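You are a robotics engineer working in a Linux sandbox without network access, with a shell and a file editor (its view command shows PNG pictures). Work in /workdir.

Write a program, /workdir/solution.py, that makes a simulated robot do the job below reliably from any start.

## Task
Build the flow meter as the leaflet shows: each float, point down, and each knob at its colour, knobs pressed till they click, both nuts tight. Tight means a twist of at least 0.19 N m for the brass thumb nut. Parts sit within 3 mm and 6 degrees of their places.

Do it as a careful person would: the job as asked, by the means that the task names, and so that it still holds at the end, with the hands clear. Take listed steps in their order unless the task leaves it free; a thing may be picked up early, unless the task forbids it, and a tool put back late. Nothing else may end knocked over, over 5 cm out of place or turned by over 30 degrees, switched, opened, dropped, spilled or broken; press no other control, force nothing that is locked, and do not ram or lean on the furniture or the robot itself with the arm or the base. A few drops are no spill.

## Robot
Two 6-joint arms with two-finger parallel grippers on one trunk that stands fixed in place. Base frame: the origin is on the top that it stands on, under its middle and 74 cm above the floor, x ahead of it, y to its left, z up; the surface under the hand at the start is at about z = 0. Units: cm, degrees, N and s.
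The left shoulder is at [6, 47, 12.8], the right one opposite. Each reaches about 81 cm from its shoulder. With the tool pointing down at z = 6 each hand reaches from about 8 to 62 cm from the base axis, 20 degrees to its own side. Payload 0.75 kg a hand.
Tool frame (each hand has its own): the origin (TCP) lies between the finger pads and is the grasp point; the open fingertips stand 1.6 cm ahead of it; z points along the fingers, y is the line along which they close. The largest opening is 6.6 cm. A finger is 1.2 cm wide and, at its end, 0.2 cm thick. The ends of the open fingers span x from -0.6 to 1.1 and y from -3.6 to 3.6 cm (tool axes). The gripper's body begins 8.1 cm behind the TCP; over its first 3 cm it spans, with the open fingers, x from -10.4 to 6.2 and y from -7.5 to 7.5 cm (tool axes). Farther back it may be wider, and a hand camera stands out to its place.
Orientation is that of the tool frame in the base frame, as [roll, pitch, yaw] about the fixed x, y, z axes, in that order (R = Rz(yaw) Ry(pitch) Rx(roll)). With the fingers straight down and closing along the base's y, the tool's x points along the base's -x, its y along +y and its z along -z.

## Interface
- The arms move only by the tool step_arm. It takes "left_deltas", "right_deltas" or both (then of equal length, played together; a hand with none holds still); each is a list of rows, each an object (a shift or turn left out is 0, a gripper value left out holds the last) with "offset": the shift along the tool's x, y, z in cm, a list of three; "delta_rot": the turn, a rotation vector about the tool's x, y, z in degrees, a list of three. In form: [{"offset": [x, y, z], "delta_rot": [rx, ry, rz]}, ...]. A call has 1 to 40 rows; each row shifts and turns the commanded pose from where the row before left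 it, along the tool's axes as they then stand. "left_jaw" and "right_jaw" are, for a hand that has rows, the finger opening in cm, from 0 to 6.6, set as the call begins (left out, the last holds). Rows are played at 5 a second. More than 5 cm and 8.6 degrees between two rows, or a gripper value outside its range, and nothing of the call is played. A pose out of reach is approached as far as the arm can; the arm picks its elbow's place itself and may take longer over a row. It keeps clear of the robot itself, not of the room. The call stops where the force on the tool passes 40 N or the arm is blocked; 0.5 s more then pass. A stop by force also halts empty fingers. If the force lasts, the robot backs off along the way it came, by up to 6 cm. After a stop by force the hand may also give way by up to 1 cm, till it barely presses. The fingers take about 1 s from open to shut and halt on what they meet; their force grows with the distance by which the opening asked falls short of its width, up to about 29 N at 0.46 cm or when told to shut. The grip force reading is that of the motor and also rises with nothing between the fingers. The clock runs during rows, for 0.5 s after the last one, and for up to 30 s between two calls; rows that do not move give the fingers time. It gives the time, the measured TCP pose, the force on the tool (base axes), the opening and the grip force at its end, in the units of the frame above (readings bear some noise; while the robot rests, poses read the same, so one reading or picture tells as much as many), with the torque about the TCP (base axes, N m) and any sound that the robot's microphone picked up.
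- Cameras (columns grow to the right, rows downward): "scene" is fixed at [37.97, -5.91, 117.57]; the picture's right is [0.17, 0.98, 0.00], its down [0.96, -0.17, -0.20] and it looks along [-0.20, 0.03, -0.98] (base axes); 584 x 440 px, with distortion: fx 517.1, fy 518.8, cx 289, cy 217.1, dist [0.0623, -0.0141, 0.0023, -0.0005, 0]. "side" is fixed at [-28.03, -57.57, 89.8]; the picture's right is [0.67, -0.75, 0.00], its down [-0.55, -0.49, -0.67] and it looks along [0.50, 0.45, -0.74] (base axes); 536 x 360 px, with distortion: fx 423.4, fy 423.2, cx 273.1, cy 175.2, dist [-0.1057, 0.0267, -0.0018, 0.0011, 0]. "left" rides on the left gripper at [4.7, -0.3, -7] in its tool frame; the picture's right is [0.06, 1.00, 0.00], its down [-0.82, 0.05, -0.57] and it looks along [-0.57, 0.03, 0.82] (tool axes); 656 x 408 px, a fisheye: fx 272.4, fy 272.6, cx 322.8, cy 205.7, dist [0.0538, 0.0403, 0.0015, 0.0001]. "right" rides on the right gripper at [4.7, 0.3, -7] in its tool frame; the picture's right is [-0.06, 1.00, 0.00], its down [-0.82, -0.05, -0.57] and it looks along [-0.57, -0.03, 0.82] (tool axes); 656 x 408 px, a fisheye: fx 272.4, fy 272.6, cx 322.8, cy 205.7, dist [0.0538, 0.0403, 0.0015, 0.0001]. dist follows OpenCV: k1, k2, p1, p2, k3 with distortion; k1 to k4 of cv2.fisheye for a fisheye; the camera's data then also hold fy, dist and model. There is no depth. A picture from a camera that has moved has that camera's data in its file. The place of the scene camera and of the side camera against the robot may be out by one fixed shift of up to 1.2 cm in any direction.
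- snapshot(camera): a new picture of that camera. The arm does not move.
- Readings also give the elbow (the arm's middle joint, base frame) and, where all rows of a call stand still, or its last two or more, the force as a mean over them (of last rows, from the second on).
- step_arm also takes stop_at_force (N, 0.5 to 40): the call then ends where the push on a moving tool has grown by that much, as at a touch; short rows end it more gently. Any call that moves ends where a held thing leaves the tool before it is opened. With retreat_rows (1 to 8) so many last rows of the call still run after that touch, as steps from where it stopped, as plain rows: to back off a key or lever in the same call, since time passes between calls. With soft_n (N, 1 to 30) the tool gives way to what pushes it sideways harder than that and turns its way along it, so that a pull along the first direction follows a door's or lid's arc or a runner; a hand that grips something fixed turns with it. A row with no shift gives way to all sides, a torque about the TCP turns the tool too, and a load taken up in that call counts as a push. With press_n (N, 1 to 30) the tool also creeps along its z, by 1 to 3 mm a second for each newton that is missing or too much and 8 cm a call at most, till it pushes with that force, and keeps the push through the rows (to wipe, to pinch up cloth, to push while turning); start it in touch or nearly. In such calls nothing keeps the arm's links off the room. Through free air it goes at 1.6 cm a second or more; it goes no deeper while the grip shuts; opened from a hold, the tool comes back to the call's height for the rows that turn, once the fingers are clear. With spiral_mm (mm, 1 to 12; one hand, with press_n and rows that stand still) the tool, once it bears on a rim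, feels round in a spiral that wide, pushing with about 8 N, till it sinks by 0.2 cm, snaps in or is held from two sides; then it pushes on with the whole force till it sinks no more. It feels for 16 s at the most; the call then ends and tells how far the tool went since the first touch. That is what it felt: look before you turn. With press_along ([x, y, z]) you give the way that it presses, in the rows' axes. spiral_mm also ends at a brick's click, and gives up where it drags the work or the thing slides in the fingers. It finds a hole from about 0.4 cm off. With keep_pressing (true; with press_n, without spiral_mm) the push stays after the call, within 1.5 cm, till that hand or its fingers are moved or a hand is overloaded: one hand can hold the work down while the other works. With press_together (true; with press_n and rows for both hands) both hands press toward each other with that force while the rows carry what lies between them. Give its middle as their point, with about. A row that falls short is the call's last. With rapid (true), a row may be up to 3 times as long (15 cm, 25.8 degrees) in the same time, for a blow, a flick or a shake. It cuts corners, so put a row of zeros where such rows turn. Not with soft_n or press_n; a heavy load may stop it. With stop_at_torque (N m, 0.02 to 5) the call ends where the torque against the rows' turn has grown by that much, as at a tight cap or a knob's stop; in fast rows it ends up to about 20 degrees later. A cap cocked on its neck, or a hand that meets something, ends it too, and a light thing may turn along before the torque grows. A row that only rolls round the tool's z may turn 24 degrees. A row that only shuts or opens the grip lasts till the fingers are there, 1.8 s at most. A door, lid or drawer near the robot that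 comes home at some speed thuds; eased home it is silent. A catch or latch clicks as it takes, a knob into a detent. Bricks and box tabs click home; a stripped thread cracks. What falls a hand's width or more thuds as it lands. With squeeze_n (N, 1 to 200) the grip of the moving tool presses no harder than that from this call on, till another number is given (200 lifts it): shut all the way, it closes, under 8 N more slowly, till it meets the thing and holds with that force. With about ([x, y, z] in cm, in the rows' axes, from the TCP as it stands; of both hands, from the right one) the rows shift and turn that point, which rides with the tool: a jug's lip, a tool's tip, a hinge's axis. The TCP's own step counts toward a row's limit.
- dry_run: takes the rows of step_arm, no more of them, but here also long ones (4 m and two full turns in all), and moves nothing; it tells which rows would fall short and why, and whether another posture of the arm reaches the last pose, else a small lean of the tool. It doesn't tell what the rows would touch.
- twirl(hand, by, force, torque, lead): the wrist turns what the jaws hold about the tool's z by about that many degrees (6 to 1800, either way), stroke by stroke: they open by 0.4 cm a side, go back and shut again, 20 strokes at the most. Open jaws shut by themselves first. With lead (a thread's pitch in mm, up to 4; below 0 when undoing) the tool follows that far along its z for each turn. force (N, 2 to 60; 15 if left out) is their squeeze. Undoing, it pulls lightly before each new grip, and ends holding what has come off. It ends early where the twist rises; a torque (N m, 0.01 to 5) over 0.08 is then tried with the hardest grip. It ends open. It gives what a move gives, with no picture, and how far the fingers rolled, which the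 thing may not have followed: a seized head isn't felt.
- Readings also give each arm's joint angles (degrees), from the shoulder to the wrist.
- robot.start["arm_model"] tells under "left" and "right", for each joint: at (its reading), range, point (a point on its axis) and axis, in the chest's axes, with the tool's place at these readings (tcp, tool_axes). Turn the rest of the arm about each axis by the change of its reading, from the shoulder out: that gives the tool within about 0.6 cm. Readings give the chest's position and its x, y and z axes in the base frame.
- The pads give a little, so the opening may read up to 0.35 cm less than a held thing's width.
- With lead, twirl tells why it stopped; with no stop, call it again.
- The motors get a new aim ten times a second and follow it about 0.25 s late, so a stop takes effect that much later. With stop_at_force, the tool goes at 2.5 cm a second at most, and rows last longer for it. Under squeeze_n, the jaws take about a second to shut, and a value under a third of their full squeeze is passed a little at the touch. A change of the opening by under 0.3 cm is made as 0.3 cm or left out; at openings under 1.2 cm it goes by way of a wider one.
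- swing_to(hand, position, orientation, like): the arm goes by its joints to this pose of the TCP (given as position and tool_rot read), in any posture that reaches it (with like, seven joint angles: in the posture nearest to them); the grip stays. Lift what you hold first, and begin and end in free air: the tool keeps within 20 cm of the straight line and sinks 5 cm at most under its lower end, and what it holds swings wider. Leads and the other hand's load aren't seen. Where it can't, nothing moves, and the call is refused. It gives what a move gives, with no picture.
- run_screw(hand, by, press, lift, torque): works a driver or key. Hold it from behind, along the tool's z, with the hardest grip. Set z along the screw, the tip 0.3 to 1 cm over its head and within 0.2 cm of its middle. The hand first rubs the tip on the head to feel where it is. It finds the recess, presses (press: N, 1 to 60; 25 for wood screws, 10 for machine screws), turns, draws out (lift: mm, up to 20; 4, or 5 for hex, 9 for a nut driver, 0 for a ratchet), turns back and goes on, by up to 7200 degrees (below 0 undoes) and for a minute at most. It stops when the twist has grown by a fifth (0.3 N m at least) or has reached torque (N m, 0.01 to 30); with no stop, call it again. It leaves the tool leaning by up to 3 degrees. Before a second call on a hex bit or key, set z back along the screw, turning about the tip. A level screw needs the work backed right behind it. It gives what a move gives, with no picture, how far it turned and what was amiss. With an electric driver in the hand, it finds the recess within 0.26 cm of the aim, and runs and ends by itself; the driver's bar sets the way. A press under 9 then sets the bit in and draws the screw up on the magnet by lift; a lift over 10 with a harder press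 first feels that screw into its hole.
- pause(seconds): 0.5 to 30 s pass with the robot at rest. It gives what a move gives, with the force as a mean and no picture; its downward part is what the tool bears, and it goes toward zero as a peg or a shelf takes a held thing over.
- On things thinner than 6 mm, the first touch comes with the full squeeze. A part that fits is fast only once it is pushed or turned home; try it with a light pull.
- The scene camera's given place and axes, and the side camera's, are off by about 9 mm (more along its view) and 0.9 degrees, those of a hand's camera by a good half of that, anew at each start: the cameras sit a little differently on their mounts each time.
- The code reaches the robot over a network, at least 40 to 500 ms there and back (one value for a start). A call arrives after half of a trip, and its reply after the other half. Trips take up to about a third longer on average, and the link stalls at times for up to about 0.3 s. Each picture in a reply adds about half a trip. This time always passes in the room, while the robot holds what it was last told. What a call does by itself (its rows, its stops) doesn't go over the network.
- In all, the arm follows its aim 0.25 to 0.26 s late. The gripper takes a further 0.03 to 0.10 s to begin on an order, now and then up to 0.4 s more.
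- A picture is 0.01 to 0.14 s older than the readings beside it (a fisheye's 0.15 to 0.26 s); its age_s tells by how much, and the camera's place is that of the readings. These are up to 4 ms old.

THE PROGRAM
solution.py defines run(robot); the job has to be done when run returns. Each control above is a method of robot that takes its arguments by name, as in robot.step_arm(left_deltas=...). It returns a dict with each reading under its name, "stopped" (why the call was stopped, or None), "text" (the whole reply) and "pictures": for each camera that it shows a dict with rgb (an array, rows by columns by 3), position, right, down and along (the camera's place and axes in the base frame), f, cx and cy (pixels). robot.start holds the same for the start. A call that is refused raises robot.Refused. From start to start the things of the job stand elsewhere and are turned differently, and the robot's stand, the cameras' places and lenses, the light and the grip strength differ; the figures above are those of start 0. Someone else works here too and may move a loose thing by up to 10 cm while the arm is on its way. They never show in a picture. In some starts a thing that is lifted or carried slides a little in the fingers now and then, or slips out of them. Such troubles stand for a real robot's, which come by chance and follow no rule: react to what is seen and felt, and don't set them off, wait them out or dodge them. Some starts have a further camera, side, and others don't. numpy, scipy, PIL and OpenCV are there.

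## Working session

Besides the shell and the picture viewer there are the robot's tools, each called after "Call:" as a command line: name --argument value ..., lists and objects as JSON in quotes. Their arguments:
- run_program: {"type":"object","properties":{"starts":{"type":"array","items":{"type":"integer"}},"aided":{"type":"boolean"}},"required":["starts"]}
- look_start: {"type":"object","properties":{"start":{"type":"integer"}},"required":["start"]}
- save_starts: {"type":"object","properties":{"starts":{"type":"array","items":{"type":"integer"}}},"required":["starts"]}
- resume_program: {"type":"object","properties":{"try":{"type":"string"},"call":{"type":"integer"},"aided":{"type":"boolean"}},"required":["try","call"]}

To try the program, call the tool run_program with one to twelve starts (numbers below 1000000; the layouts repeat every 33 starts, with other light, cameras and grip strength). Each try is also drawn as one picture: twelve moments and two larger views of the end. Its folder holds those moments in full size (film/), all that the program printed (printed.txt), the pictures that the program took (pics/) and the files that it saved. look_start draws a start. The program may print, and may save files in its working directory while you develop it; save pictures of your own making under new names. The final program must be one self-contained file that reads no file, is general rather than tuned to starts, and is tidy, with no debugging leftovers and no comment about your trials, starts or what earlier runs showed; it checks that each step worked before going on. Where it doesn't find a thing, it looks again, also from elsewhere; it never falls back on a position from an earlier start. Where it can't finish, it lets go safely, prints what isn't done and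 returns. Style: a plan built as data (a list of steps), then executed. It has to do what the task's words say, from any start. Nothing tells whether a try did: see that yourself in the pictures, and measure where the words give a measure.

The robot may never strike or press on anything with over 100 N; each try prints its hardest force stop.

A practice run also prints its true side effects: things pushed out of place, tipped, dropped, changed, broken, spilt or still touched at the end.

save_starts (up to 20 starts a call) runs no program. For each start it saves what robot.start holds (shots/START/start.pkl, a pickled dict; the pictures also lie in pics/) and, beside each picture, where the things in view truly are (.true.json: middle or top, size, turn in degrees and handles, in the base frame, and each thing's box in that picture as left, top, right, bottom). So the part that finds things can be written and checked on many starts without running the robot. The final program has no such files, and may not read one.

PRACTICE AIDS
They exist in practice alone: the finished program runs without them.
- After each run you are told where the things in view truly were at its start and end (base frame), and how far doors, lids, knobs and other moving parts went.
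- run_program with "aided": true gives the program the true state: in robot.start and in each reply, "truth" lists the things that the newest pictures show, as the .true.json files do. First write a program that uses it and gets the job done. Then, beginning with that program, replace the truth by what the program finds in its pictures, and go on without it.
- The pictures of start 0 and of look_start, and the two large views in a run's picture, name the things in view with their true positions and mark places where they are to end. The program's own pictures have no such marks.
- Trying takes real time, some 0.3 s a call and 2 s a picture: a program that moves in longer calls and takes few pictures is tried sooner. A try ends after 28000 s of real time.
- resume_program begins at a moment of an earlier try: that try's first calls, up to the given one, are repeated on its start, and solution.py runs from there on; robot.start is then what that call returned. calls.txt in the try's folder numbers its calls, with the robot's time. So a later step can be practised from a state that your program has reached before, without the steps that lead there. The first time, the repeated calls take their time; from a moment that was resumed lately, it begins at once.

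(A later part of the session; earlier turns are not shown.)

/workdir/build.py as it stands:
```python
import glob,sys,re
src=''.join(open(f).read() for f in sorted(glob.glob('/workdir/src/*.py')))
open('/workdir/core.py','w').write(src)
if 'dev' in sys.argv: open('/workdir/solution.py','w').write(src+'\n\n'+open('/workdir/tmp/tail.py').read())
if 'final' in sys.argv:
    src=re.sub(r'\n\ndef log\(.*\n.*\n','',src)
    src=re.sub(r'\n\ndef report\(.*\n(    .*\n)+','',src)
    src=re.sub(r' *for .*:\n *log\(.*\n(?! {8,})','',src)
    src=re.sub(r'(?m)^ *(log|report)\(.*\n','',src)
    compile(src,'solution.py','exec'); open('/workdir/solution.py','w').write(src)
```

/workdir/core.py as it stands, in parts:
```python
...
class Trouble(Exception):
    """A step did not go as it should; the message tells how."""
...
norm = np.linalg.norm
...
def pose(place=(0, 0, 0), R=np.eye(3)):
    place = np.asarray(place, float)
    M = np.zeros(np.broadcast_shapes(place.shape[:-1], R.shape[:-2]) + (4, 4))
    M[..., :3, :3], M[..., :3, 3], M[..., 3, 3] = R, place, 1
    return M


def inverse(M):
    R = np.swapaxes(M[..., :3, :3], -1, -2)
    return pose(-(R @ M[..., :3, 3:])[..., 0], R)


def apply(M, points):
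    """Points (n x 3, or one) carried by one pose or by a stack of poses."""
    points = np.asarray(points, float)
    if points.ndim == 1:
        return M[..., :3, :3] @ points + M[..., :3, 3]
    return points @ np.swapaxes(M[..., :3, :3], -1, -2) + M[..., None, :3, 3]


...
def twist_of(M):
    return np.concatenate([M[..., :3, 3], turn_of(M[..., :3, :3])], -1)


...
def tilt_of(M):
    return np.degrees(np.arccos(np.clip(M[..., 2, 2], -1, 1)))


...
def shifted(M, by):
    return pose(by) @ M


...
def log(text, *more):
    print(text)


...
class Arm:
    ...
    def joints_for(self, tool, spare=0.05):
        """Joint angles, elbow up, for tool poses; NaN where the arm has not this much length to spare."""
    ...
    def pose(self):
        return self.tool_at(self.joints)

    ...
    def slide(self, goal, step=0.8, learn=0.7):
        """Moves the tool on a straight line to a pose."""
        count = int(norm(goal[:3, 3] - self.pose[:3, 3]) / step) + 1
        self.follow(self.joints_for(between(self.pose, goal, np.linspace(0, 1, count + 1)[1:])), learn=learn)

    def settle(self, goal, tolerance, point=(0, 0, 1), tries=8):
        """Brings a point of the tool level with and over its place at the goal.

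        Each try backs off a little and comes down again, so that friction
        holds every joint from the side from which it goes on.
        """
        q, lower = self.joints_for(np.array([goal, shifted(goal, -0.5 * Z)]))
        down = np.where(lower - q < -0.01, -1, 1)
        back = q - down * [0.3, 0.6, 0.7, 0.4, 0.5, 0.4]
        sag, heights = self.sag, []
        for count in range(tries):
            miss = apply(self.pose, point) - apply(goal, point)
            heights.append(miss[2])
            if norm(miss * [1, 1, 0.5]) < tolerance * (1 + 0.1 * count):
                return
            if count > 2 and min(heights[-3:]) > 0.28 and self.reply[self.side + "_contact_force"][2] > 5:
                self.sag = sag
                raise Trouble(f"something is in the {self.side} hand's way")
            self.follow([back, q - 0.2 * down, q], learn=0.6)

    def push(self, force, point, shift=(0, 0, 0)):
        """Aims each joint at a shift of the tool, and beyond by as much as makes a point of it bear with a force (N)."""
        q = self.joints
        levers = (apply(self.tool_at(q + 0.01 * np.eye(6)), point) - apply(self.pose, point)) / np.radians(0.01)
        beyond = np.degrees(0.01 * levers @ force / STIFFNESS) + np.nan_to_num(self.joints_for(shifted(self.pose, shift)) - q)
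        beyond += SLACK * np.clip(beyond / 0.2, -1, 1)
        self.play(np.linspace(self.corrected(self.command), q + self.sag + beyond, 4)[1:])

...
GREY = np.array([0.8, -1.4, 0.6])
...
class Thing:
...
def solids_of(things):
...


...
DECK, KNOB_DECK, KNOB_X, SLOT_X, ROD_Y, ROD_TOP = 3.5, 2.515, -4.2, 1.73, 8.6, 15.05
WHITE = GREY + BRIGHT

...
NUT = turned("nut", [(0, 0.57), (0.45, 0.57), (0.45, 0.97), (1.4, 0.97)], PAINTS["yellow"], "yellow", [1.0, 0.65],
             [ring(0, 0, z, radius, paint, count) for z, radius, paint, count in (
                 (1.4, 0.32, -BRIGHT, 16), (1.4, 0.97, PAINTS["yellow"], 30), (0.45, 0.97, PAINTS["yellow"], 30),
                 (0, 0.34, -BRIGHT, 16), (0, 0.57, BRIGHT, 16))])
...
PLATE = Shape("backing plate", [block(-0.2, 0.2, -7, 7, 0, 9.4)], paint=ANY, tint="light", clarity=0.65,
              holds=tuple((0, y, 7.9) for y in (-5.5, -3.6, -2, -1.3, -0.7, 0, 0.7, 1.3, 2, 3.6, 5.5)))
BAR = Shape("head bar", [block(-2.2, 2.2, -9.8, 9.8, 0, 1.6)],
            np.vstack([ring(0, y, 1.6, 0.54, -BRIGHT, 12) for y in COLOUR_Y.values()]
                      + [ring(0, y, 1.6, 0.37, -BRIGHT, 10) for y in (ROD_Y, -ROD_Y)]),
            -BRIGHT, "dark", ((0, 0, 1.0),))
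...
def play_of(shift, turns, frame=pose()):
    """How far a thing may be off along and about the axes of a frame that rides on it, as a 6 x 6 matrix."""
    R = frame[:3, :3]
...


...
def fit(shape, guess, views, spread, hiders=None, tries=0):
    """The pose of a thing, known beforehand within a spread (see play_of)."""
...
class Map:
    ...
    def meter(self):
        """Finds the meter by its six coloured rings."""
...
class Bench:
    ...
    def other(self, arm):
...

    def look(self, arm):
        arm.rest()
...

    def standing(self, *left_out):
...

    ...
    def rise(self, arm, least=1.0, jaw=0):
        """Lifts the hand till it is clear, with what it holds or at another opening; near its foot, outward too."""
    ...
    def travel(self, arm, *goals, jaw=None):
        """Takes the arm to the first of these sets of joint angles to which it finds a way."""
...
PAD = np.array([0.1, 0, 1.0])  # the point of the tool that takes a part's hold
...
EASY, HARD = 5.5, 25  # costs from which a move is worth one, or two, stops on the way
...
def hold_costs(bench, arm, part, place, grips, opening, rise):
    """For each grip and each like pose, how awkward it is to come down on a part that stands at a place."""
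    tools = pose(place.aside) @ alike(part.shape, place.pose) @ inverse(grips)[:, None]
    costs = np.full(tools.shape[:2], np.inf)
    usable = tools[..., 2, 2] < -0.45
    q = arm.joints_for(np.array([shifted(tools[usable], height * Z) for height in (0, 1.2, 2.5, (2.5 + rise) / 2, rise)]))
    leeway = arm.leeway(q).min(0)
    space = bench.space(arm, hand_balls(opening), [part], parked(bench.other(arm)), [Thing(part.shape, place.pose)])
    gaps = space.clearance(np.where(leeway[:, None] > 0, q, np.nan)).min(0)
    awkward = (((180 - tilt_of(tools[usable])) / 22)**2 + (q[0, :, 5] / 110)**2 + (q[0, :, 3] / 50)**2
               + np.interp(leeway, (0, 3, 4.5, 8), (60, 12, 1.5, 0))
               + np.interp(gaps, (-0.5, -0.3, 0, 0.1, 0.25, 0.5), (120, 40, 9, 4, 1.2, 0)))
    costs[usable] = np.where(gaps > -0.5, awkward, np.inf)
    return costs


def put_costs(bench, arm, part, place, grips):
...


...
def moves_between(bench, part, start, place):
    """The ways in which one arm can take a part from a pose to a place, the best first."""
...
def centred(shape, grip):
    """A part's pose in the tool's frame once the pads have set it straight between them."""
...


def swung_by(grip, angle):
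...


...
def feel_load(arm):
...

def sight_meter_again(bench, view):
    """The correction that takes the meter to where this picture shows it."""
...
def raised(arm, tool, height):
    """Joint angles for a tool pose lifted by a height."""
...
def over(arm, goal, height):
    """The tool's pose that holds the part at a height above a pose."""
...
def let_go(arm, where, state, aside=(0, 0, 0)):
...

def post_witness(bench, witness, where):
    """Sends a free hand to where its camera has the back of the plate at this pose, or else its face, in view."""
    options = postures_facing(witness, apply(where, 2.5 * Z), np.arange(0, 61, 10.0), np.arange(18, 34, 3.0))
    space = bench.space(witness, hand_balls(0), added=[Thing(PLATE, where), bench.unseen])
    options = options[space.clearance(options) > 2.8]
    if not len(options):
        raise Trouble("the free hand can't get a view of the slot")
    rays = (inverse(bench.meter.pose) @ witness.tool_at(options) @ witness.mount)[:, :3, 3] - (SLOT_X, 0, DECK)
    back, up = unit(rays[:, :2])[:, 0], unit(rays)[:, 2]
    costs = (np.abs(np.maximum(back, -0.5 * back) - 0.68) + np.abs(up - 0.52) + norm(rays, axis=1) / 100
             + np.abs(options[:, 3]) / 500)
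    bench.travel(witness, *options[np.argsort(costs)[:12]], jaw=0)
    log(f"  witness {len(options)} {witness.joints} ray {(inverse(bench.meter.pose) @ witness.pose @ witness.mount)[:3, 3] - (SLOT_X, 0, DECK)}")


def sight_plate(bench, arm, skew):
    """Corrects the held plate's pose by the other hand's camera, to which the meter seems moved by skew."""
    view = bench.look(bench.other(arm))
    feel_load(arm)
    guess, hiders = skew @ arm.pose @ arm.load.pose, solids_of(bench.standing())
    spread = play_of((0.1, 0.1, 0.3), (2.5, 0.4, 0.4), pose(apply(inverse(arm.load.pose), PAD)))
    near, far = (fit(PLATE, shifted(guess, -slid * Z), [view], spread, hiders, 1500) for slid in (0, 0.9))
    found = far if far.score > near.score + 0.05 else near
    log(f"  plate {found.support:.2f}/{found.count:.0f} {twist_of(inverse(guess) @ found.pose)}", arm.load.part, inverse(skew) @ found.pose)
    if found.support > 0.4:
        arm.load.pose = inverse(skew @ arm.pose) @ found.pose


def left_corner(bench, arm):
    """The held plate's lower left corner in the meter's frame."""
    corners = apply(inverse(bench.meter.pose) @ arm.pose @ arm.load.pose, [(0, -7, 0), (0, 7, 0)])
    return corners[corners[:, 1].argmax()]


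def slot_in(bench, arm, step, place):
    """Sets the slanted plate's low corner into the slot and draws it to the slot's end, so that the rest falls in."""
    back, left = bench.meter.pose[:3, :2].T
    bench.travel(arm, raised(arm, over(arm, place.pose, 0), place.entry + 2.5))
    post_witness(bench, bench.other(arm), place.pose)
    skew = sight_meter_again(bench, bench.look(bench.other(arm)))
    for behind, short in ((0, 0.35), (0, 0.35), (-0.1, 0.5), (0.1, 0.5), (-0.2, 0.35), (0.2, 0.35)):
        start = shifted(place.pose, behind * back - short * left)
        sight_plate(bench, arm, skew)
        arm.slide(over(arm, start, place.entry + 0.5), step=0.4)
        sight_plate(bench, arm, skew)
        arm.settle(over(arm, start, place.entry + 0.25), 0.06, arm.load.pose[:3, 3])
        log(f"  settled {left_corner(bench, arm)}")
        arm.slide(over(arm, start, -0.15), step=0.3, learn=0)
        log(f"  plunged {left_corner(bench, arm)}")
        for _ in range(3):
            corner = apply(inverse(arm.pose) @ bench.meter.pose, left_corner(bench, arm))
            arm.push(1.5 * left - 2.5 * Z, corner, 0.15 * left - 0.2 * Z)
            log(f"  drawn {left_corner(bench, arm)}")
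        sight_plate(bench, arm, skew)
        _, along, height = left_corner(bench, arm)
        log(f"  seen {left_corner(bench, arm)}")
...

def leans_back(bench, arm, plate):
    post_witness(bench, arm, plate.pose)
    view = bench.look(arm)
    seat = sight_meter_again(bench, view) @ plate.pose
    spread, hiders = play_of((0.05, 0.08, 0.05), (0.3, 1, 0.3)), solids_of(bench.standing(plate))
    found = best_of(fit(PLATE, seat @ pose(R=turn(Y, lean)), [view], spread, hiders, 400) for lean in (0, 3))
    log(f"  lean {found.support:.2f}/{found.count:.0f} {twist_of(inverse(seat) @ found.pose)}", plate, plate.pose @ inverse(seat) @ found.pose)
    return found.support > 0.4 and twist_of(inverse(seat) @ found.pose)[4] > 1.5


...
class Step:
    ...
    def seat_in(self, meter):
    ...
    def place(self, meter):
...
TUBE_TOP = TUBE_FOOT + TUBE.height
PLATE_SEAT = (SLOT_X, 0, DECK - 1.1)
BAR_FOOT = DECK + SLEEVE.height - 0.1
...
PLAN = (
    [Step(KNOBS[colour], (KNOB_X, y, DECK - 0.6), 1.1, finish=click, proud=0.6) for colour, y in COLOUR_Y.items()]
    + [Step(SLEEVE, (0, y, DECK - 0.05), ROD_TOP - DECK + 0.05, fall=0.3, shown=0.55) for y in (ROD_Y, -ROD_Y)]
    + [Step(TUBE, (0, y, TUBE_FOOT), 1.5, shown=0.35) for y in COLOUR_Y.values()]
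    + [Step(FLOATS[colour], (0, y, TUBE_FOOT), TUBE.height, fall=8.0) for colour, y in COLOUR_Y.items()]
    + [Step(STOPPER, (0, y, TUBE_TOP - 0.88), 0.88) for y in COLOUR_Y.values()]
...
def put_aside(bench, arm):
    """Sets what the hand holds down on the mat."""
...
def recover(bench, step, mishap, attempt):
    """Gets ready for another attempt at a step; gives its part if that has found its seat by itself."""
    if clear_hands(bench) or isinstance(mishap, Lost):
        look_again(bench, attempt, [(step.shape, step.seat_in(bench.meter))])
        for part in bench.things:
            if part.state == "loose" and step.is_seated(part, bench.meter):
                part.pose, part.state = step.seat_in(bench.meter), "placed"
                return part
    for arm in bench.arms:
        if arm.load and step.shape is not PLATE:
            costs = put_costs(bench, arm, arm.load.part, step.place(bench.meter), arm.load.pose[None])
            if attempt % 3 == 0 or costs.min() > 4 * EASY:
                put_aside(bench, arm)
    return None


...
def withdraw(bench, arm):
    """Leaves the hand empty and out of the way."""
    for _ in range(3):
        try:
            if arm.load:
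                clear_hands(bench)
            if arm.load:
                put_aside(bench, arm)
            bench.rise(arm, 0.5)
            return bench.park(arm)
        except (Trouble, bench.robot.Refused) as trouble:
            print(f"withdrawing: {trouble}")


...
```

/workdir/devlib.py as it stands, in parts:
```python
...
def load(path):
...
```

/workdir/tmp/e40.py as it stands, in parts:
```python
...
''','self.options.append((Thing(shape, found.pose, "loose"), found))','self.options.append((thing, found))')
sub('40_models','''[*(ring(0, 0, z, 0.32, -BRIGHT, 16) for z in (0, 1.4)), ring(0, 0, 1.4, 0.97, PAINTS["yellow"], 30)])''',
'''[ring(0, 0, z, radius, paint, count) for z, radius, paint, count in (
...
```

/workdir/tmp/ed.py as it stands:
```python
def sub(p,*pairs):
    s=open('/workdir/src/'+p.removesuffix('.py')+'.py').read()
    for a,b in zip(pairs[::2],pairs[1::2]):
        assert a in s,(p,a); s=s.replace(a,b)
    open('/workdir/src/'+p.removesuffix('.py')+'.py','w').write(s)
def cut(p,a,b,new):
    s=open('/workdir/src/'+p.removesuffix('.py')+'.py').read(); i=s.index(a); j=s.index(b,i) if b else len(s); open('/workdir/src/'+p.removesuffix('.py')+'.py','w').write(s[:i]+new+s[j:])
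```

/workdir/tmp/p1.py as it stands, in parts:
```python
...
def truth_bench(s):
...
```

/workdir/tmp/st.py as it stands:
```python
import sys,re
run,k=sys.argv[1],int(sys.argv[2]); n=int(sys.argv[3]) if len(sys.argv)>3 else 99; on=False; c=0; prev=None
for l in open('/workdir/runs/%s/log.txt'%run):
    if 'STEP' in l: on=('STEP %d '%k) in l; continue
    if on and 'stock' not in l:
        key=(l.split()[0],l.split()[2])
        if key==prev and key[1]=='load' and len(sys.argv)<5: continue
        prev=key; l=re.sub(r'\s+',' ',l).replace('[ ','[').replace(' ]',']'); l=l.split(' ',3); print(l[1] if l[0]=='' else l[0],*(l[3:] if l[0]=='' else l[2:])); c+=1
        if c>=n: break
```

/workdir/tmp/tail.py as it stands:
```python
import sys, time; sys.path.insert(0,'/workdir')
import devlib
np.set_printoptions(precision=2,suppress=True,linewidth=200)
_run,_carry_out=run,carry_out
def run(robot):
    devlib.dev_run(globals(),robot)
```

```bash
cd /workdir && python3 tmp/st.py 051_start425 14 | cut -c1-200; python3 tmp/st.py 051_start432 14 | cut -c1-200
```

```text
557 backing plate right cost 17.7 final True lean 43 34 at [42.36 -16. 5.33] opening 1.3 
561 rack 0.96/80 [-0.18 0.02 0.04 0.03 0. -0.62] 
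561 backing plate 0.95/65 [0. 0. 0. -0.13 0.05 -0.02] 
566 rack 0.92/95 [0.06 -0.04 0.04 0.02 0.02 -0.12] 
566 backing plate 0.89/78 [0.01 0. 0.01 -0.22 -0.12 0.03] 
567 grip off [-0.04 -0.04 0.08 -0.32 -0.02 0.15] width 0.3 force 30.9 
572 witness 237 [-19.32 28.22 81.99 -43.85 95.42 121.36] ray [11.1 11.82 11.14] 
574 meter 0.86/81 [-0. -0.04 -0.02 0.11 0.06 0.05] 
576 plate 0.88/61 [0.01 0.04 0.07 0.26 -0.01 -0.08] | err [-0. 0.02 0.13] tilt 10/10 
579 plate 0.84/63 [-0.07 -0.04 -0.03 -0.03 0.17 0.03] | err [0.04 -0.01 0.17] tilt 9/9 
586 settled [1.66 6.53 3.71] 
587 plunged [1.67 6.72 3.01] 
588 drawn [1.66 6.71 2.7] 
589 drawn [1.63 6.72 2.48] 
590 drawn [1.65 6.81 2.48] 
592 plate 0.78/55 [0.06 -0.01 -0.05 0.1 -0.04 -0.12] | err [0.03 -0.11 0.07] tilt 10/10 
592 seen [1.7 6.82 2.43] 
596 seat 0.91/58 [0.02 0.07 0.06 -0.01 0.2 0.17] | err [-0.03 0.05 0.08] tilt 0/0 
675 backing plate right cost 3.7 final True lean 5 4 at [38.73 -28.3 5.28] opening 1.8 
678 rack 0.93/76 [-0.01 -0.03 0.02 -0.01 0.01 0.27] 
678 backing plate 0.72/75 [-0.02 0.02 0. -0.12 0.35 -0.13] 
682 rack 0.89/67 [-0. 0.01 0.03 -0.01 0.01 -0.04] 
682 backing plate 0.76/79 [0.04 0. 0.01 0.18 -0.3 -0.06] 
683 grip off [0.08 0.05 0.11 -0.06 -0.33 0.11] width 0.3 force 32.5 
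688 witness 107 [-30.14 45.59 45.01 -48.55 101.57 100.26] ray [14.85 14.97 13.88] 
690 meter 0.83/89 [0. -0.03 -0. 0.01 0.02 0.07] 
692 plate 0.71/56 [-0.07 -0.61 -0.28 -4.24 0.2 -0.11] | err [-0.02 -0.06 0.13] tilt 14/13 
695 plate 0.78/70 [-0.03 -0.01 -0.06 -0.07 0. -0.08] | err [-0. -0.02 0.07] tilt 9/9 
702 settled [1.75 6.57 3.65] 
703 plunged [1.74 6.51 2.48] 
704 drawn [1.58 6.83 2.42] 
705 drawn [1.59 6.87 2.41] 
706 drawn [1.61 6.86 2.41] 
708 plate 0.75/63 [0.01 -0.01 -0. 0.11 -0.06 -0.03] | err [-0.07 -0.06 0.05] tilt 9/9 
708 seen [1.66 6.85 2.42] 
712 seat 0.72/49 [-0.05 -0.08 0.26 -0.56 0.53 -0.04] | err [-0.08 -0.13 0.29] tilt 1/0 
```

```bash
cd /workdir && grep -H " seen \[" runs/*/log.txt | awk '{print $1,$2,$5,$6,$7,$8}' | sed 's#runs/##; s#/log.txt:##' | awk '{printf "%s | ", $0; if (NR%3==0) print ""}' | head -50; cat tmp/dv.py; cat tmp/pl4.py | head -40; nproc
```

```text
036_start201 702 [1.6 6.78 2.42]  | 036_start204 609 [1.73 6.89 2.48]  | 036_start206 711 [1.78 6.9 2.47]  | 
036_start208 645 [1.83 6.95 2.53]  | 036_start211 592 [1.68 6.8 2.38]  | 036_start217 577 [1.77 6.89 2.44]  | 
036_start220 630 [1.9 6.91 2.49]  | 036_start221 616 [1.8 6.89 2.57]  | 036_start226 586 [1.69 6.83 2.42]  | 
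036_start227 591 [1.76 6.87 2.58]  | 036_start228 641 [1.86 6.89 2.67]  | 036_start230 590 [1.78 6.92 2.48]  | 
041_start237 839 [1.84 6.97 2.59]  | 051_start425 592 [1.7 6.82 2.43]  | 051_start432 708 [1.66 6.85 2.42]  | 
import sys,pickle,time; sys.path.insert(0,'/workdir'); sys.path.insert(0,'/workdir/tmp')
from core import *
import core; View.known=(None,None)
from devlib import *
from plot import *
np.set_printoptions(precision=2,suppress=True,linewidth=220)
class St:
    def __init__(s,st): s.start=st
def views_of(path):
    st,calls=load(path); A={h:Arm(St(st),h) for h in('left','right')}; V=[]
    for i,(n,kw,r) in enumerate(calls):
        if isinstance(r,str): continue
        if n=='snapshot':
            c=kw['camera']; v=View(r['pictures'][c],A.get(c)); v.call=i+1; v.truth=r.get('truth'); V.append(v)
        elif 'left_position' in r:
            for a in A.values(): a.read(r)
    return st,A,V
def show(view,items,sc=2,crop=None,hiders=None,gamma=1,label=''):
    im=cv2.resize(np.uint8(255*(view.rgb[:,:,::-1]/255)**gamma),None,fx=sc,fy=sc,interpolation=cv2.INTER_CUBIC); allu=[]
    for (sh,wh),col in zip(items,[(255,0,255),(0,255,255),(255,255,0)]*20):
        e=visible_edges(sh,wh,view,hiders); uv=view.project(apply(wh,e[:,:3])); allu+=list(uv)
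        for u in uv: cv2.circle(im,tuple(np.round(((u+.5)*sc-.5)*8).astype(int)),7,col,-1,cv2.LINE_AA,3)
    if crop:
        c=np.mean(allu,0) if allu else np.array(view.rgb.shape[1::-1])/2
        im=cv2.getRectSubPix(im,(int(crop[0]*sc),int(crop[1]*sc)),tuple(np.round(c*sc).tolist()))
    cv2.putText(im,label,(3,14),0,.5,(0,255,255)); return im
TRUTH={s:list(t.values()) if isinstance(t,dict) else t for s,t in pickle.load(open('/workdir/tmp/allt.pkl','rb')).items()}
def shape_fit(model,p,obs,sp,rounds=4,reaches=(4,2.5,1.6,1.6,1.6,1.6,1.6,1.6),own=True,verbose=True):
    """obs: list of groups [prior pose, spread, pose, [(view, world->cam matrix)...]]; model(p,view)->Shape"""
    p=np.array(p,float); p0=p.copy(); n=len(p)
    for rd in range(rounds):
        H=np.diag(1/np.square(sp)); g=H@(p0-p); keep=[]; rs=[]; ws=[]
        for o in obs:
            JJ=[];rr=[];ww=[]
            for v,C in o[3]:
                tc=C@o[2]; eye=inverse(tc)[:3,3]
                def ed(q):
                    s=model(q,v); return s.edges if s.profile is None else np.vstack([s.edges,s.silhouette(eye)])
                E=ed(p); vis=model(p,v).outline(eye); m=(np.abs(E[:,None,:3]-vis[None,:,:3]).sum(-1)<1e-9).any(1)
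                P=apply(tc,E[:,:3]); m&=v.within(v.pixels(P))&(P[:,2]>0)
                if own: m&=~v.behind_fingers(P,0.08)
                if len(o)>4 and o[4] is not None: m&=~hidden(o[4],apply(o[2],E[:,:3]),inverse(C)[:3,3],0.05)
                if m.sum()<5: continue
                e=E[m]; uv,nm=edge_pixels(e,tc,v); off,stg=find_edges(v,uv,nm,e[:,9:],reaches[rd])
                sl=1e3*((v.pixels(apply(tc,e[:,None,:3]+1e-3*np.eye(3)))-uv[:,None])*nm[:,None]).sum(-1)
                Jp=[]
                for i in range(n):
                    E2=ed(p+1e-5*np.eye(n)[i]); Jp.append(((E2[m,:3]-e[:,:3])*sl).sum(1)/1e-5 if len(E2)==len(E) else np.zeros(len(e)))
                JJ.append(np.c_[sl,np.radians(np.cross(e[:,:3],sl)),np.array(Jp).T]); rr.append(off); ww.append(stg/(1+(off/(.5*reaches[rd]))**2)**2)
            if not JJ: continue
            J=np.vstack(JJ); r=np.concatenate(rr); w=np.concatenate(ww); rs.append(r); ws.append(w); N=J.T@(J*w[:,None]); b=J.T@(w*r)
            Pr=np.diag(1/np.square(np.maximum(o[1],1e-4))); A=N[:6,:6]+Pr; bb=b[:6]-Pr@twist_of(inverse(o[0])@o[2]); B=N[:6,6:]
            H=H+N[6:,6:]-B.T@np.linalg.solve(A,B); g=g+b[6:]-B.T@np.linalg.solve(A,bb); keep.append((o,A,B,bb))
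        d=np.linalg.solve(H,g); p=p+d
        for o,A,B,bb in keep: o[2]=o[2]@twist(np.linalg.solve(A,bb-B@d))
        r=np.concatenate(rs); w=np.concatenate(ws)
    if verbose: print('rms',np.sqrt((w*r*r).sum()/w.sum()).round(3),'support',w.mean().round(2),'\np ',p.round(3).tolist(),'\nsd',(.3*np.sqrt(np.diag(np.linalg.inv(H)))).round(3).tolist())
    return p
def old_views(path):
    st,log=pickle.load(open(path+'/log.pkl','rb')); A={h:Arm(St(st),h) for h in('left','right')}; V=[]
    for l in log:
        if l[0]=='pic': A[l[1]].read(l[3]); V.append(View(l[2],A[l[1]]))
    return st,A,V
from ds import *
run='029_start24'; bench=load_state(states(run)[-1])[0]; st,calls=load('runs/'+run); plate=[t for t in bench.things if t.shape is PLATE][0]; arm=bench.arms[0]
i=[i for i,c in enumerate(calls) if c[0]=='snapshot'][-1]; arm.read(calls[i-1][2]); v=View(calls[i][2]['pictures']['left'],arm)
H=solids_of(bench.standing(plate))
for lean in (0,3.3):
    g=plate.pose@pose(R=turn(Y,lean)); f=fit(PLATE,g,[v],play_of((0.05, 0.08, 0.05), (0.3, 1, 0.3)),H,300); print(f.support,f.count,twist_of(inverse(plate.pose)@f.pose))
cv2.imwrite('tmp/o.png',np.hstack([show(v,[(PLATE,plate.pose),(METER,bench.meter.pose)],2.5,(300,260),H),show(v,[(PLATE,g)],2.5,(300,260),H)]))
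2
```

```bash
cd /workdir && cat tmp/p1.py; cat tmp/ds.py; cat tmp/inj2_tail.py; cat tmp/st.py; grep -n "STEP 14" runs/036_*/log.txt runs/051_*/log.txt; grep -h "backing plate.*cost" runs/036_*/log.txt
```

```text
from fake import *
from k2 import T
def truth_bench(s):
    b=Bench(Fake(s)); st=b.robot.start; v=View(st['pictures']['scene'])
    import os
    f=f'/workdir/tmp/lay{s}.pkl'
    if not os.path.exists(f):
        B=pickle.load(open('/workdir/tmp/bases.pkl','rb'))[s]; m=Map([v]); lf=m.leaflet(); m.leave_out([Thing(LEAFLET,lf)])
        pickle.dump((B,lf,[x for x in m.blobs('yellow',7)]),open(f,'wb'))
    B,lf,yb=pickle.load(open(f,'rb')); xy=np.array(B[:3,3][:2] if np.shape(B)==(4,4) else B[:2],float)
    b.meter=Thing(METER,flat(round((xy[0]-2)/5)*5+2,round(xy[1]/5)*5,0))
    t=T(s,'tube'); A=flat(*np.mean([x['centre'][:2] for x in t],0),0,t[0]['yaw']+90); t=T(s,'sleeve'); B=flat(*np.mean([x['centre'][:2] for x in t],0),0,t[0]['yaw']+90); t=T(s,'bar')[0]; C=flat(*t['centre'][:2],0,t['yaw']+90)
    racks=[Thing(TUBE_RACK,A),Thing(SLEEVE_RACK,B)]
    b.things=[b.meter,*racks,*contents(racks[0]),*contents(racks[1]),Thing(BAR,C,'loose')]
    if 36<lf[0,3]<56: b.things.append(Thing(LEAFLET,lf))
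    for t in TRUTH[s]:
        n=t['name'].split(); sh={'knob':KNOBS.get(n[0]),'float':FLOATS.get(n[0]),'stopper':STOPPER}.get(n[-1])
        if sh: b.things.append(Thing(sh,pose(t['centre'],turn(Z,t['yaw'])@turn(Y,t.get('tilt',0)))@pose(-sh.middle),'loose'))
    yb=[x for x in yb if x[1]<b.meter.pose[1,3]+5 and solids_of(b.things+b.fixed).distance(x+.9*Z,3)>.8][:2]
    b.things+=[Thing(NUT,pose(x),'loose') for x in yb]
    return b
if __name__=='__main__':
  for s in map(int,sys.argv[1:]):
    b=truth_bench(s); t0=time.time(); out=''
    for st in PLAN:
        pl=st.place(b.meter); c=[t for t in b.things if t.shape is st.shape and t.state!='placed']
        if not c: out+=' ?'; continue
        out+=' '+st.shape.name.split()[-1][:2]+':'
        for k in range(3):
            try: m=choose_move(b,c,pl,0)
            except Trouble: out+='NONE'; t=c[0]; break
            t=m.part
            if m.cost>4 or not m.is_final: out+='%s%.0f,%.0f/%.0f'%(m.arm.side[0].upper(),180-tilt_of(m.start@inverse(m.grip)),180-tilt_of(m.place.pose@inverse(m.grip)),m.cost)
            if m.is_final: break
            t.pose=m.place.pose; out+='>'
        t.pose=b.meter.pose@pose(st.seat); t.state='placed'
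        if out.endswith(':'): out=out[:-4]
    print(s,b.meter.pose[:2,3].astype(int),out,'%.0fs'%(time.time()-t0),flush=True)
# data set of in-hand pictures: (run, call, shape name, view, nominal load pose, true slide, hiders' things)
from dv import *
import glob
def states(run): return sorted(glob.glob('runs/%s/state_*.pkl'%run),key=lambda p:float(p.split('state_')[1][:-4]))
SH={'knob':KNOBS,'float':FLOATS,'stopper':STOPPER,'sleeve':SLEEVE,'tube':TUBE,'plate':PLATE,'bar':BAR}
def build(run):
    st,calls=load('runs/'+run); S=[load_state(f) for f in states(run)]; out=[]
    bench=S[0][0]; arms={a.side:a for a in bench.arms}
    m=bench.meter.pose[:3,3]; off=(m-np.array([round((m[0]-2)/5)*5+2,round(m[1]/5)*5,0]))*[1,1,0]
    last=None; hold={}
    for i,(n,kw,r) in enumerate(calls):
        if isinstance(r,str) or i+1<S[0][2]: continue
        b,k,_=[s for s in S if s[2]<=i][-1] if i>=S[0][2] else S[0]
        if n=='snapshot':
            a=arms[kw['camera']]; last=View(r['pictures'][a.side],a)
            if a.side in hold:
                sh,g,i0,things=hold[a.side]; out.append(dict(run=run,call=i+1,grip_call=i0,name=sh.name,view=last,grip=g,things=things))
        elif 'left_position' in r:
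            for a in arms.values():
                a.read(r)
                if kw.get(a.side+'_jaw')==0 and a.opening>.12 and len(kw[a.side+'_deltas'])==1 and calls[i-1][0]=='snapshot':
                    sh=PLAN[k].shape; C=[t for t in b.things if t.shape is sh and t.state in('loose','racked')]
                    if not C: continue
                    t=min(C,key=lambda t:norm((t.middle-a.pose[:3,3])[:2]))
                    if norm((t.middle-a.pose[:3,3])[:2])>3.5 or tilt_of(t.pose)>10: continue
                    if t.state=='racked': w=locate(b,last,t,.2,0)
                    else: w=fit(sh,t.pose,[last],resting_play(sh,t.pose,.25,3),None,600).pose
                    hold[a.side]=(sh,centred(sh,inverse(a.pose)@w),i+1,[(x.shape.name,x.pose) for x in b.standing(t)])
                elif kw.get(a.side+'_jaw',0)>0: hold.pop(a.side,None)
    return out
def shapes(): return {v.name:v for v in shapes_of(core)}
if __name__=='__main__':
    core.log=lambda *a: None
    D=[]
    for run in sys.argv[2:]:
        d=build(run); D+=d; print(run,len(d))
    for d in D: d['view'].arm.robot=None; d['view'].arm.reply=None; d['view'].arm.load=None
    pickle.dump(D,open(sys.argv[1],'wb'))
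def _inject(rec):
    import os,re
    G=globals(); n=int(re.search(r'start(\d+)',os.getcwd()).group(1)); now=[0]; todo={2} if n%2 else set()
    bench=Bench(rec); get_to_know(bench); _enter,_check=enter,check_seat
    def enter2(bench,arm,goal,entry):
        d=turn(Z,float(n*77+now[0]*130))@X*.16; log('INJECT bias %s'%d); _enter(bench,arm,shifted(goal,d),entry)
    def put2(bench,arm,step,place):
        if now[0] in todo:
            part=arm.load.part; put_aside(bench,arm); part.pose,part.state=step.seat_in(bench.meter),'placed'; todo.clear(); log('INJECT not on stem')
        else: insert(bench,arm,step,place)
    G.update(enter=enter2)
    try:
        for k,step in enumerate(PLAN[:4]):
            now[0]=k; step.put=put2; carry_out(bench,step)
    except Trouble as t: print('FAIL',now[0],t)
    for a in bench.arms: withdraw(bench,a)
_run=_inject
import sys,re
run,k=sys.argv[1],int(sys.argv[2]); n=int(sys.argv[3]) if len(sys.argv)>3 else 99; on=False; c=0; prev=None
for l in open('/workdir/runs/%s/log.txt'%run):
    if 'STEP' in l: on=('STEP %d '%k) in l; continue
    if on and 'stock' not in l:
        key=(l.split()[0],l.split()[2])
        if key==prev and key[1]=='load' and len(sys.argv)<5: continue
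        prev=key; l=re.sub(r'\s+',' ',l).replace('[ ','[').replace(' ]',']'); l=l.split(' ',3); print(l[1] if l[0]=='' else l[0],*(l[3:] if l[0]=='' else l[2:])); c+=1
        if c>=n: break
runs/036_start201/log.txt:343: 670  1152 STEP 14 real 1300
runs/036_start204/log.txt:297: 577   881 STEP 14 real 1015
runs/036_start206/log.txt:344: 674  1061 STEP 14 real 1301
runs/036_start208/log.txt:313: 612   943 STEP 14 real 1151
runs/036_start211/log.txt:293: 559   873 STEP 14 real 1054
runs/036_start217/log.txt:292: 539   897 STEP 14 real 1091
runs/036_start220/log.txt:310: 594   905 STEP 14 real 1061
runs/036_start221/log.txt:309: 584   895 STEP 14 real 1046
runs/036_start226/log.txt:300: 553   864 STEP 14 real 1053
runs/036_start227/log.txt:306: 555   830 STEP 14 real 1029
runs/036_start228/log.txt:303: 610   965 STEP 14 real 1166
runs/036_start230/log.txt:292: 557   814 STEP 14 real 976
runs/051_start425/log.txt:297: 556   860 STEP 14 real 790
runs/051_start432/log.txt:326: 674  1085 STEP 14 real 972
 671  1152 backing plate right cost 2.9 final True lean 15 6 at [ 38.71 -28.35   5.32] opening 1.8
 578   881 backing plate right cost 2.2 final True lean 5 4 at [ 42.29 -32.4    5.37] opening 1.8
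 675  1061 backing plate right cost 2.2 final True lean 5 4 at [ 30.3  -25.43   5.36] opening 1.8
 614   957 backing plate left cost 5.6 final True lean 20 11 at [37.65 -8.36  5.34] opening 1.8
 560   873 backing plate right cost 4.0 final True lean 13 4 at [ 34.2  -17.94   5.35] opening 1.8
 541   909 backing plate right cost 8.1 final True lean 33 24 at [ 39.76 -14.69   5.38] opening 1.3
 595   905 backing plate right cost 3.5 final True lean 15 6 at [ 41.44 -25.61   5.33] opening 1.8
 585   895 backing plate right cost 2.4 final True lean 5 4 at [ 37.52 -37.09   5.32] opening 1.8
 554   864 backing plate right cost 3.8 final True lean 5 4 at [ 39.   -32.53   5.37] opening 1.8
 556   830 backing plate right cost 17.7 final True lean 43 34 at [ 42.32 -16.05   5.32] opening 1.3
 611   965 backing plate right cost 3.7 final True lean 5 4 at [ 39.42 -25.74   5.38] opening 1.8
 558   814 backing plate right cost 8.9 final True lean 33 24 at [ 40.29 -18.4    5.3 ] opening 1.3
```

```bash
cd /workdir && cp -r src tmp/src_v3 && cat > tmp/e50.py <<'EOF'
from ed import *
cut('80_skills','def sight_plate','def leans_back','''def sight_plate(bench, arm, skew):
    """Corrects the held plate's pose by the other hand's camera, to which the meter seems moved by skew.

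    It may have slid or swung between the pads, but stays midway between them.
    """
    view = bench.look(bench.other(arm))
    feel_load(arm)
    tool, grip, hiders = skew @ arm.pose, centred(PLATE, arm.load.pose), solids_of(bench.standing())
    spread = play_of((0.1, 0.1, 0.3), (2.5, 0.4, 0.4), pose(apply(inverse(grip), PAD)))
    fits = [fit(PLATE, shifted(tool @ swung_by(grip, swung), -slid * Z), [view], spread, hiders, 500)
            for slid in (-0.8, 0, 0.8, 1.6) for swung in (-4, 0, 4)]
    found = max(fits, key=lambda found: found.evidence - 2 * norm(apply(found.pose - tool @ grip, CORNERS), axis=1).max())
    log(f"  plate {found.support:.2f}/{found.count:.0f} {twist_of(inverse(tool @ grip) @ found.pose)}", arm.load.part, inverse(skew) @ found.pose)
    if found.support > 0.4:
        arm.load.pose = inverse(tool) @ found.pose


def left_corner(bench, arm):
    """The held plate's lower left corner in the meter's frame, and in the tool's."""
    corners = apply(arm.load.pose, CORNERS)
    by_meter = apply(inverse(bench.meter.pose) @ arm.pose, corners)
    return by_meter[by_meter[:, 1].argmax()], corners[by_meter[:, 1].argmax()]


def draw_to_end(bench, arm, skew):
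    """Draws the plate's corner down and along the slot; tells whether it is then seen deep in the slot's end."""
    for _ in range(3):
        for _ in range(3):
            (_, along, height), corner = left_corner(bench, arm)
            sink, left = np.clip(height - SLOT_FLOOR, 0.05, 0.2), bench.meter.pose[:3, 1]
            if along < SLOT_END + 0.25:
                arm.push(1.5 * left - 12.5 * sink * Z, corner, 0.15 * left - sink * Z)
                log(f"  drawn {left_corner(bench, arm)[0]}")
        sight_plate(bench, arm, skew)
        _, along, height = left_corner(bench, arm)[0]
        log(f"  seen {left_corner(bench, arm)[0]}")
        if height > DECK - 0.2 or along > SLOT_END + 0.25:
            return False
        if height < DECK - 0.45 and along > SLOT_END - 0.35:
            return True
    return False


def slot_in(bench, arm, step, place):
    """Sets the slanted plate's low corner into the slot and draws it to the slot's end, so that the rest falls in."""
    back, left = bench.meter.pose[:3, :2].T
    bench.travel(arm, raised(arm, over(arm, place.pose, 0), place.entry + 2.5))
    post_witness(bench, bench.other(arm), place.pose)
    skew = sight_meter_again(bench, bench.look(bench.other(arm)))
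    for behind in (0, 0, -0.12, 0.12, -0.24, 0.24):
        start = shifted(place.pose, behind * back - 0.45 * left)
        sight_plate(bench, arm, skew)
        arm.slide(over(arm, start, place.entry + 0.6), step=0.4)
        sight_plate(bench, arm, skew)
        arm.settle(over(arm, start, place.entry + 0.3), 0.06, left_corner(bench, arm)[1], (1, 0.4, 0.3))
        log(f"  settled {left_corner(bench, arm)[0]}")
        arm.slide(over(arm, start, -0.15), step=0.3, learn=0)
        log(f"  plunged {left_corner(bench, arm)[0]}")
        sight_plate(bench, arm, skew)
        log(f"  looked {left_corner(bench, arm)[0]}")
        if left_corner(bench, arm)[0][2] < DECK - 0.2 and draw_to_end(bench, arm, skew):
            let_go(arm, step.seat_in(bench.meter), "released", place.aside)
            return bench.rise(arm)
        arm.slide(shifted(arm.pose, (DECK + 1.2 - left_corner(bench, arm)[0][2]) * Z), learn=0)
    raise Trouble("the backing plate does not go into its slot")


''')
sub('80_skills','''def post_witness(''','''CORNERS = np.array([(0, -7, 0), (0, 7, 0)])


def post_witness(''')
sub('40_models','WHITE = GREY','SLOT_FLOOR, SLOT_END = DECK - 1.1, 7.05\nWHITE = GREY')
sub('90_plan','PLATE_SEAT = (SLOT_X, 0, DECK - 1.1)','PLATE_SEAT = (SLOT_X, 0, SLOT_FLOOR)')
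sub('20_arm','def settle(self, goal, tolerance, point=(0, 0, 1), tries=8):','def settle(self, goal, tolerance, point=(0, 0, 1), weights=(1, 1, 0.5)):',
 'for count in range(tries):\n            miss','for count in range(8):\n            miss','norm(miss * [1, 1, 0.5])','norm(miss * weights)')
sub('70_grips','''    costs[usable] = np.where''','''    if part.shape is PLATE and place.entry:  # the arm needs length to spare, to make up for a swing between the pads
        awkward += np.interp(q[0, :, 2], (28, 45), (8, 0))
    costs[usable] = np.where''')
sub('95_run','''        if arm.load and step.shape is not PLATE:
            costs = put_costs(bench, arm, arm.load.part, step.place(bench.meter), arm.load.pose[None])
            if attempt % 3 == 0 or costs.min() > 4 * EASY:
                put_aside(bench, arm)''','''        if arm.load:
            cost = put_costs(bench, arm, arm.load.part, step.place(bench.meter), arm.load.pose[None]).min()
            tries, limit = (5, 20 * EASY) if step.shape is PLATE else (3, 4 * EASY)  # on its edge, the plate may topple
            if attempt % tries == 0 or cost > limit:
                put_aside(bench, arm)''')
EOF
cd tmp && python3 e50.py && cd .. && grep -n "settle(" src/*.py && python3 build.py && cat > tmp/p9.py <<'EOF'
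from p1 import *
import core
core.log=lambda *a:None
for s in map(int,sys.argv[1:]):
    b=truth_bench(s); t0=time.time()
    b.things=[t for t in b.things if t.state=='fixed' or t.shape in (PLATE,BAR,NUT)]+[Thing(st.shape,st.seat_in(b.meter),'placed') for st in PLAN[:14]]
    pl=PLAN[14].place(b.meter); t=[t for t in b.things if t.shape is PLATE][0]
    M=sorted(moves_between(b,t,t.pose,pl),key=lambda m:m.cost); m=M[0]; q=m.arm.joints_for(m.place.pose@inverse(m.grip))
    print(s,b.meter.pose[:2,3].astype(int),m.arm.side,'cost %.1f lean %.0f hold y %.1f elbow %.0f'%(m.cost,180-tilt_of(m.place.pose@inverse(m.grip)),apply(inverse(b.meter.pose)@m.place.pose@inverse(m.grip),PAD)[1],q[2]),'%.0fs'%(time.time()-t0),flush=True)
EOF
cd tmp && (timeout 100 python3 p9.py $(seq 0 16) > a.txt & timeout 100 python3 p9.py $(seq 17 32) > b.txt; wait; cat a.txt b.txt)
```

```text
src/20_arm.py:155:    def settle(self, goal, tolerance, point=(0, 0, 1), weights=(1, 1, 0.5)):
src/80_skills.py:150:    arm.settle(shifted(goal, 1.5 * Z), 0.2)
src/80_skills.py:152:    arm.settle(goal, 0.12)
src/80_skills.py:216:        arm.settle(over(arm, aim, entry + 0.25), 0.06, arm.load.pose[:3, 3])
src/80_skills.py:249:    arm.settle(over(arm, goal, 0.25), 0.15)
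src/80_skills.py:350:        arm.settle(over(arm, start, place.entry + 0.3), 0.06, left_corner(bench, arm)[1], (1, 0.4, 0.3))
src/80_skills.py:421:    arm.settle(tool, 0.15, TIP)
src/80_skills.py:449:        arm.settle(tool, 0.08)Traceback (most recent call last):
  File "/workdir/tmp/p9.py", line 5, in <module>
    b=truth_bench(s); t0=time.time()
  File "/workdir/tmp/p1.py", line 4, in truth_bench
    b=Bench(Fake(s)); st=b.robot.start; v=View(st['pictures']['scene'])
            ^^^^
NameError: name 'Fake' is not defined. Did you mean: 'False'?
Traceback (most recent call last):
  File "/workdir/tmp/p9.py", line 5, in <module>
    b=truth_bench(s); t0=time.time()
  File "/workdir/tmp/p1.py", line 4, in truth_bench
    b=Bench(Fake(s)); st=b.robot.start; v=View(st['pictures']['scene'])
            ^^^^
NameError: name 'Fake' is not defined. Did you mean: 'False'?
```

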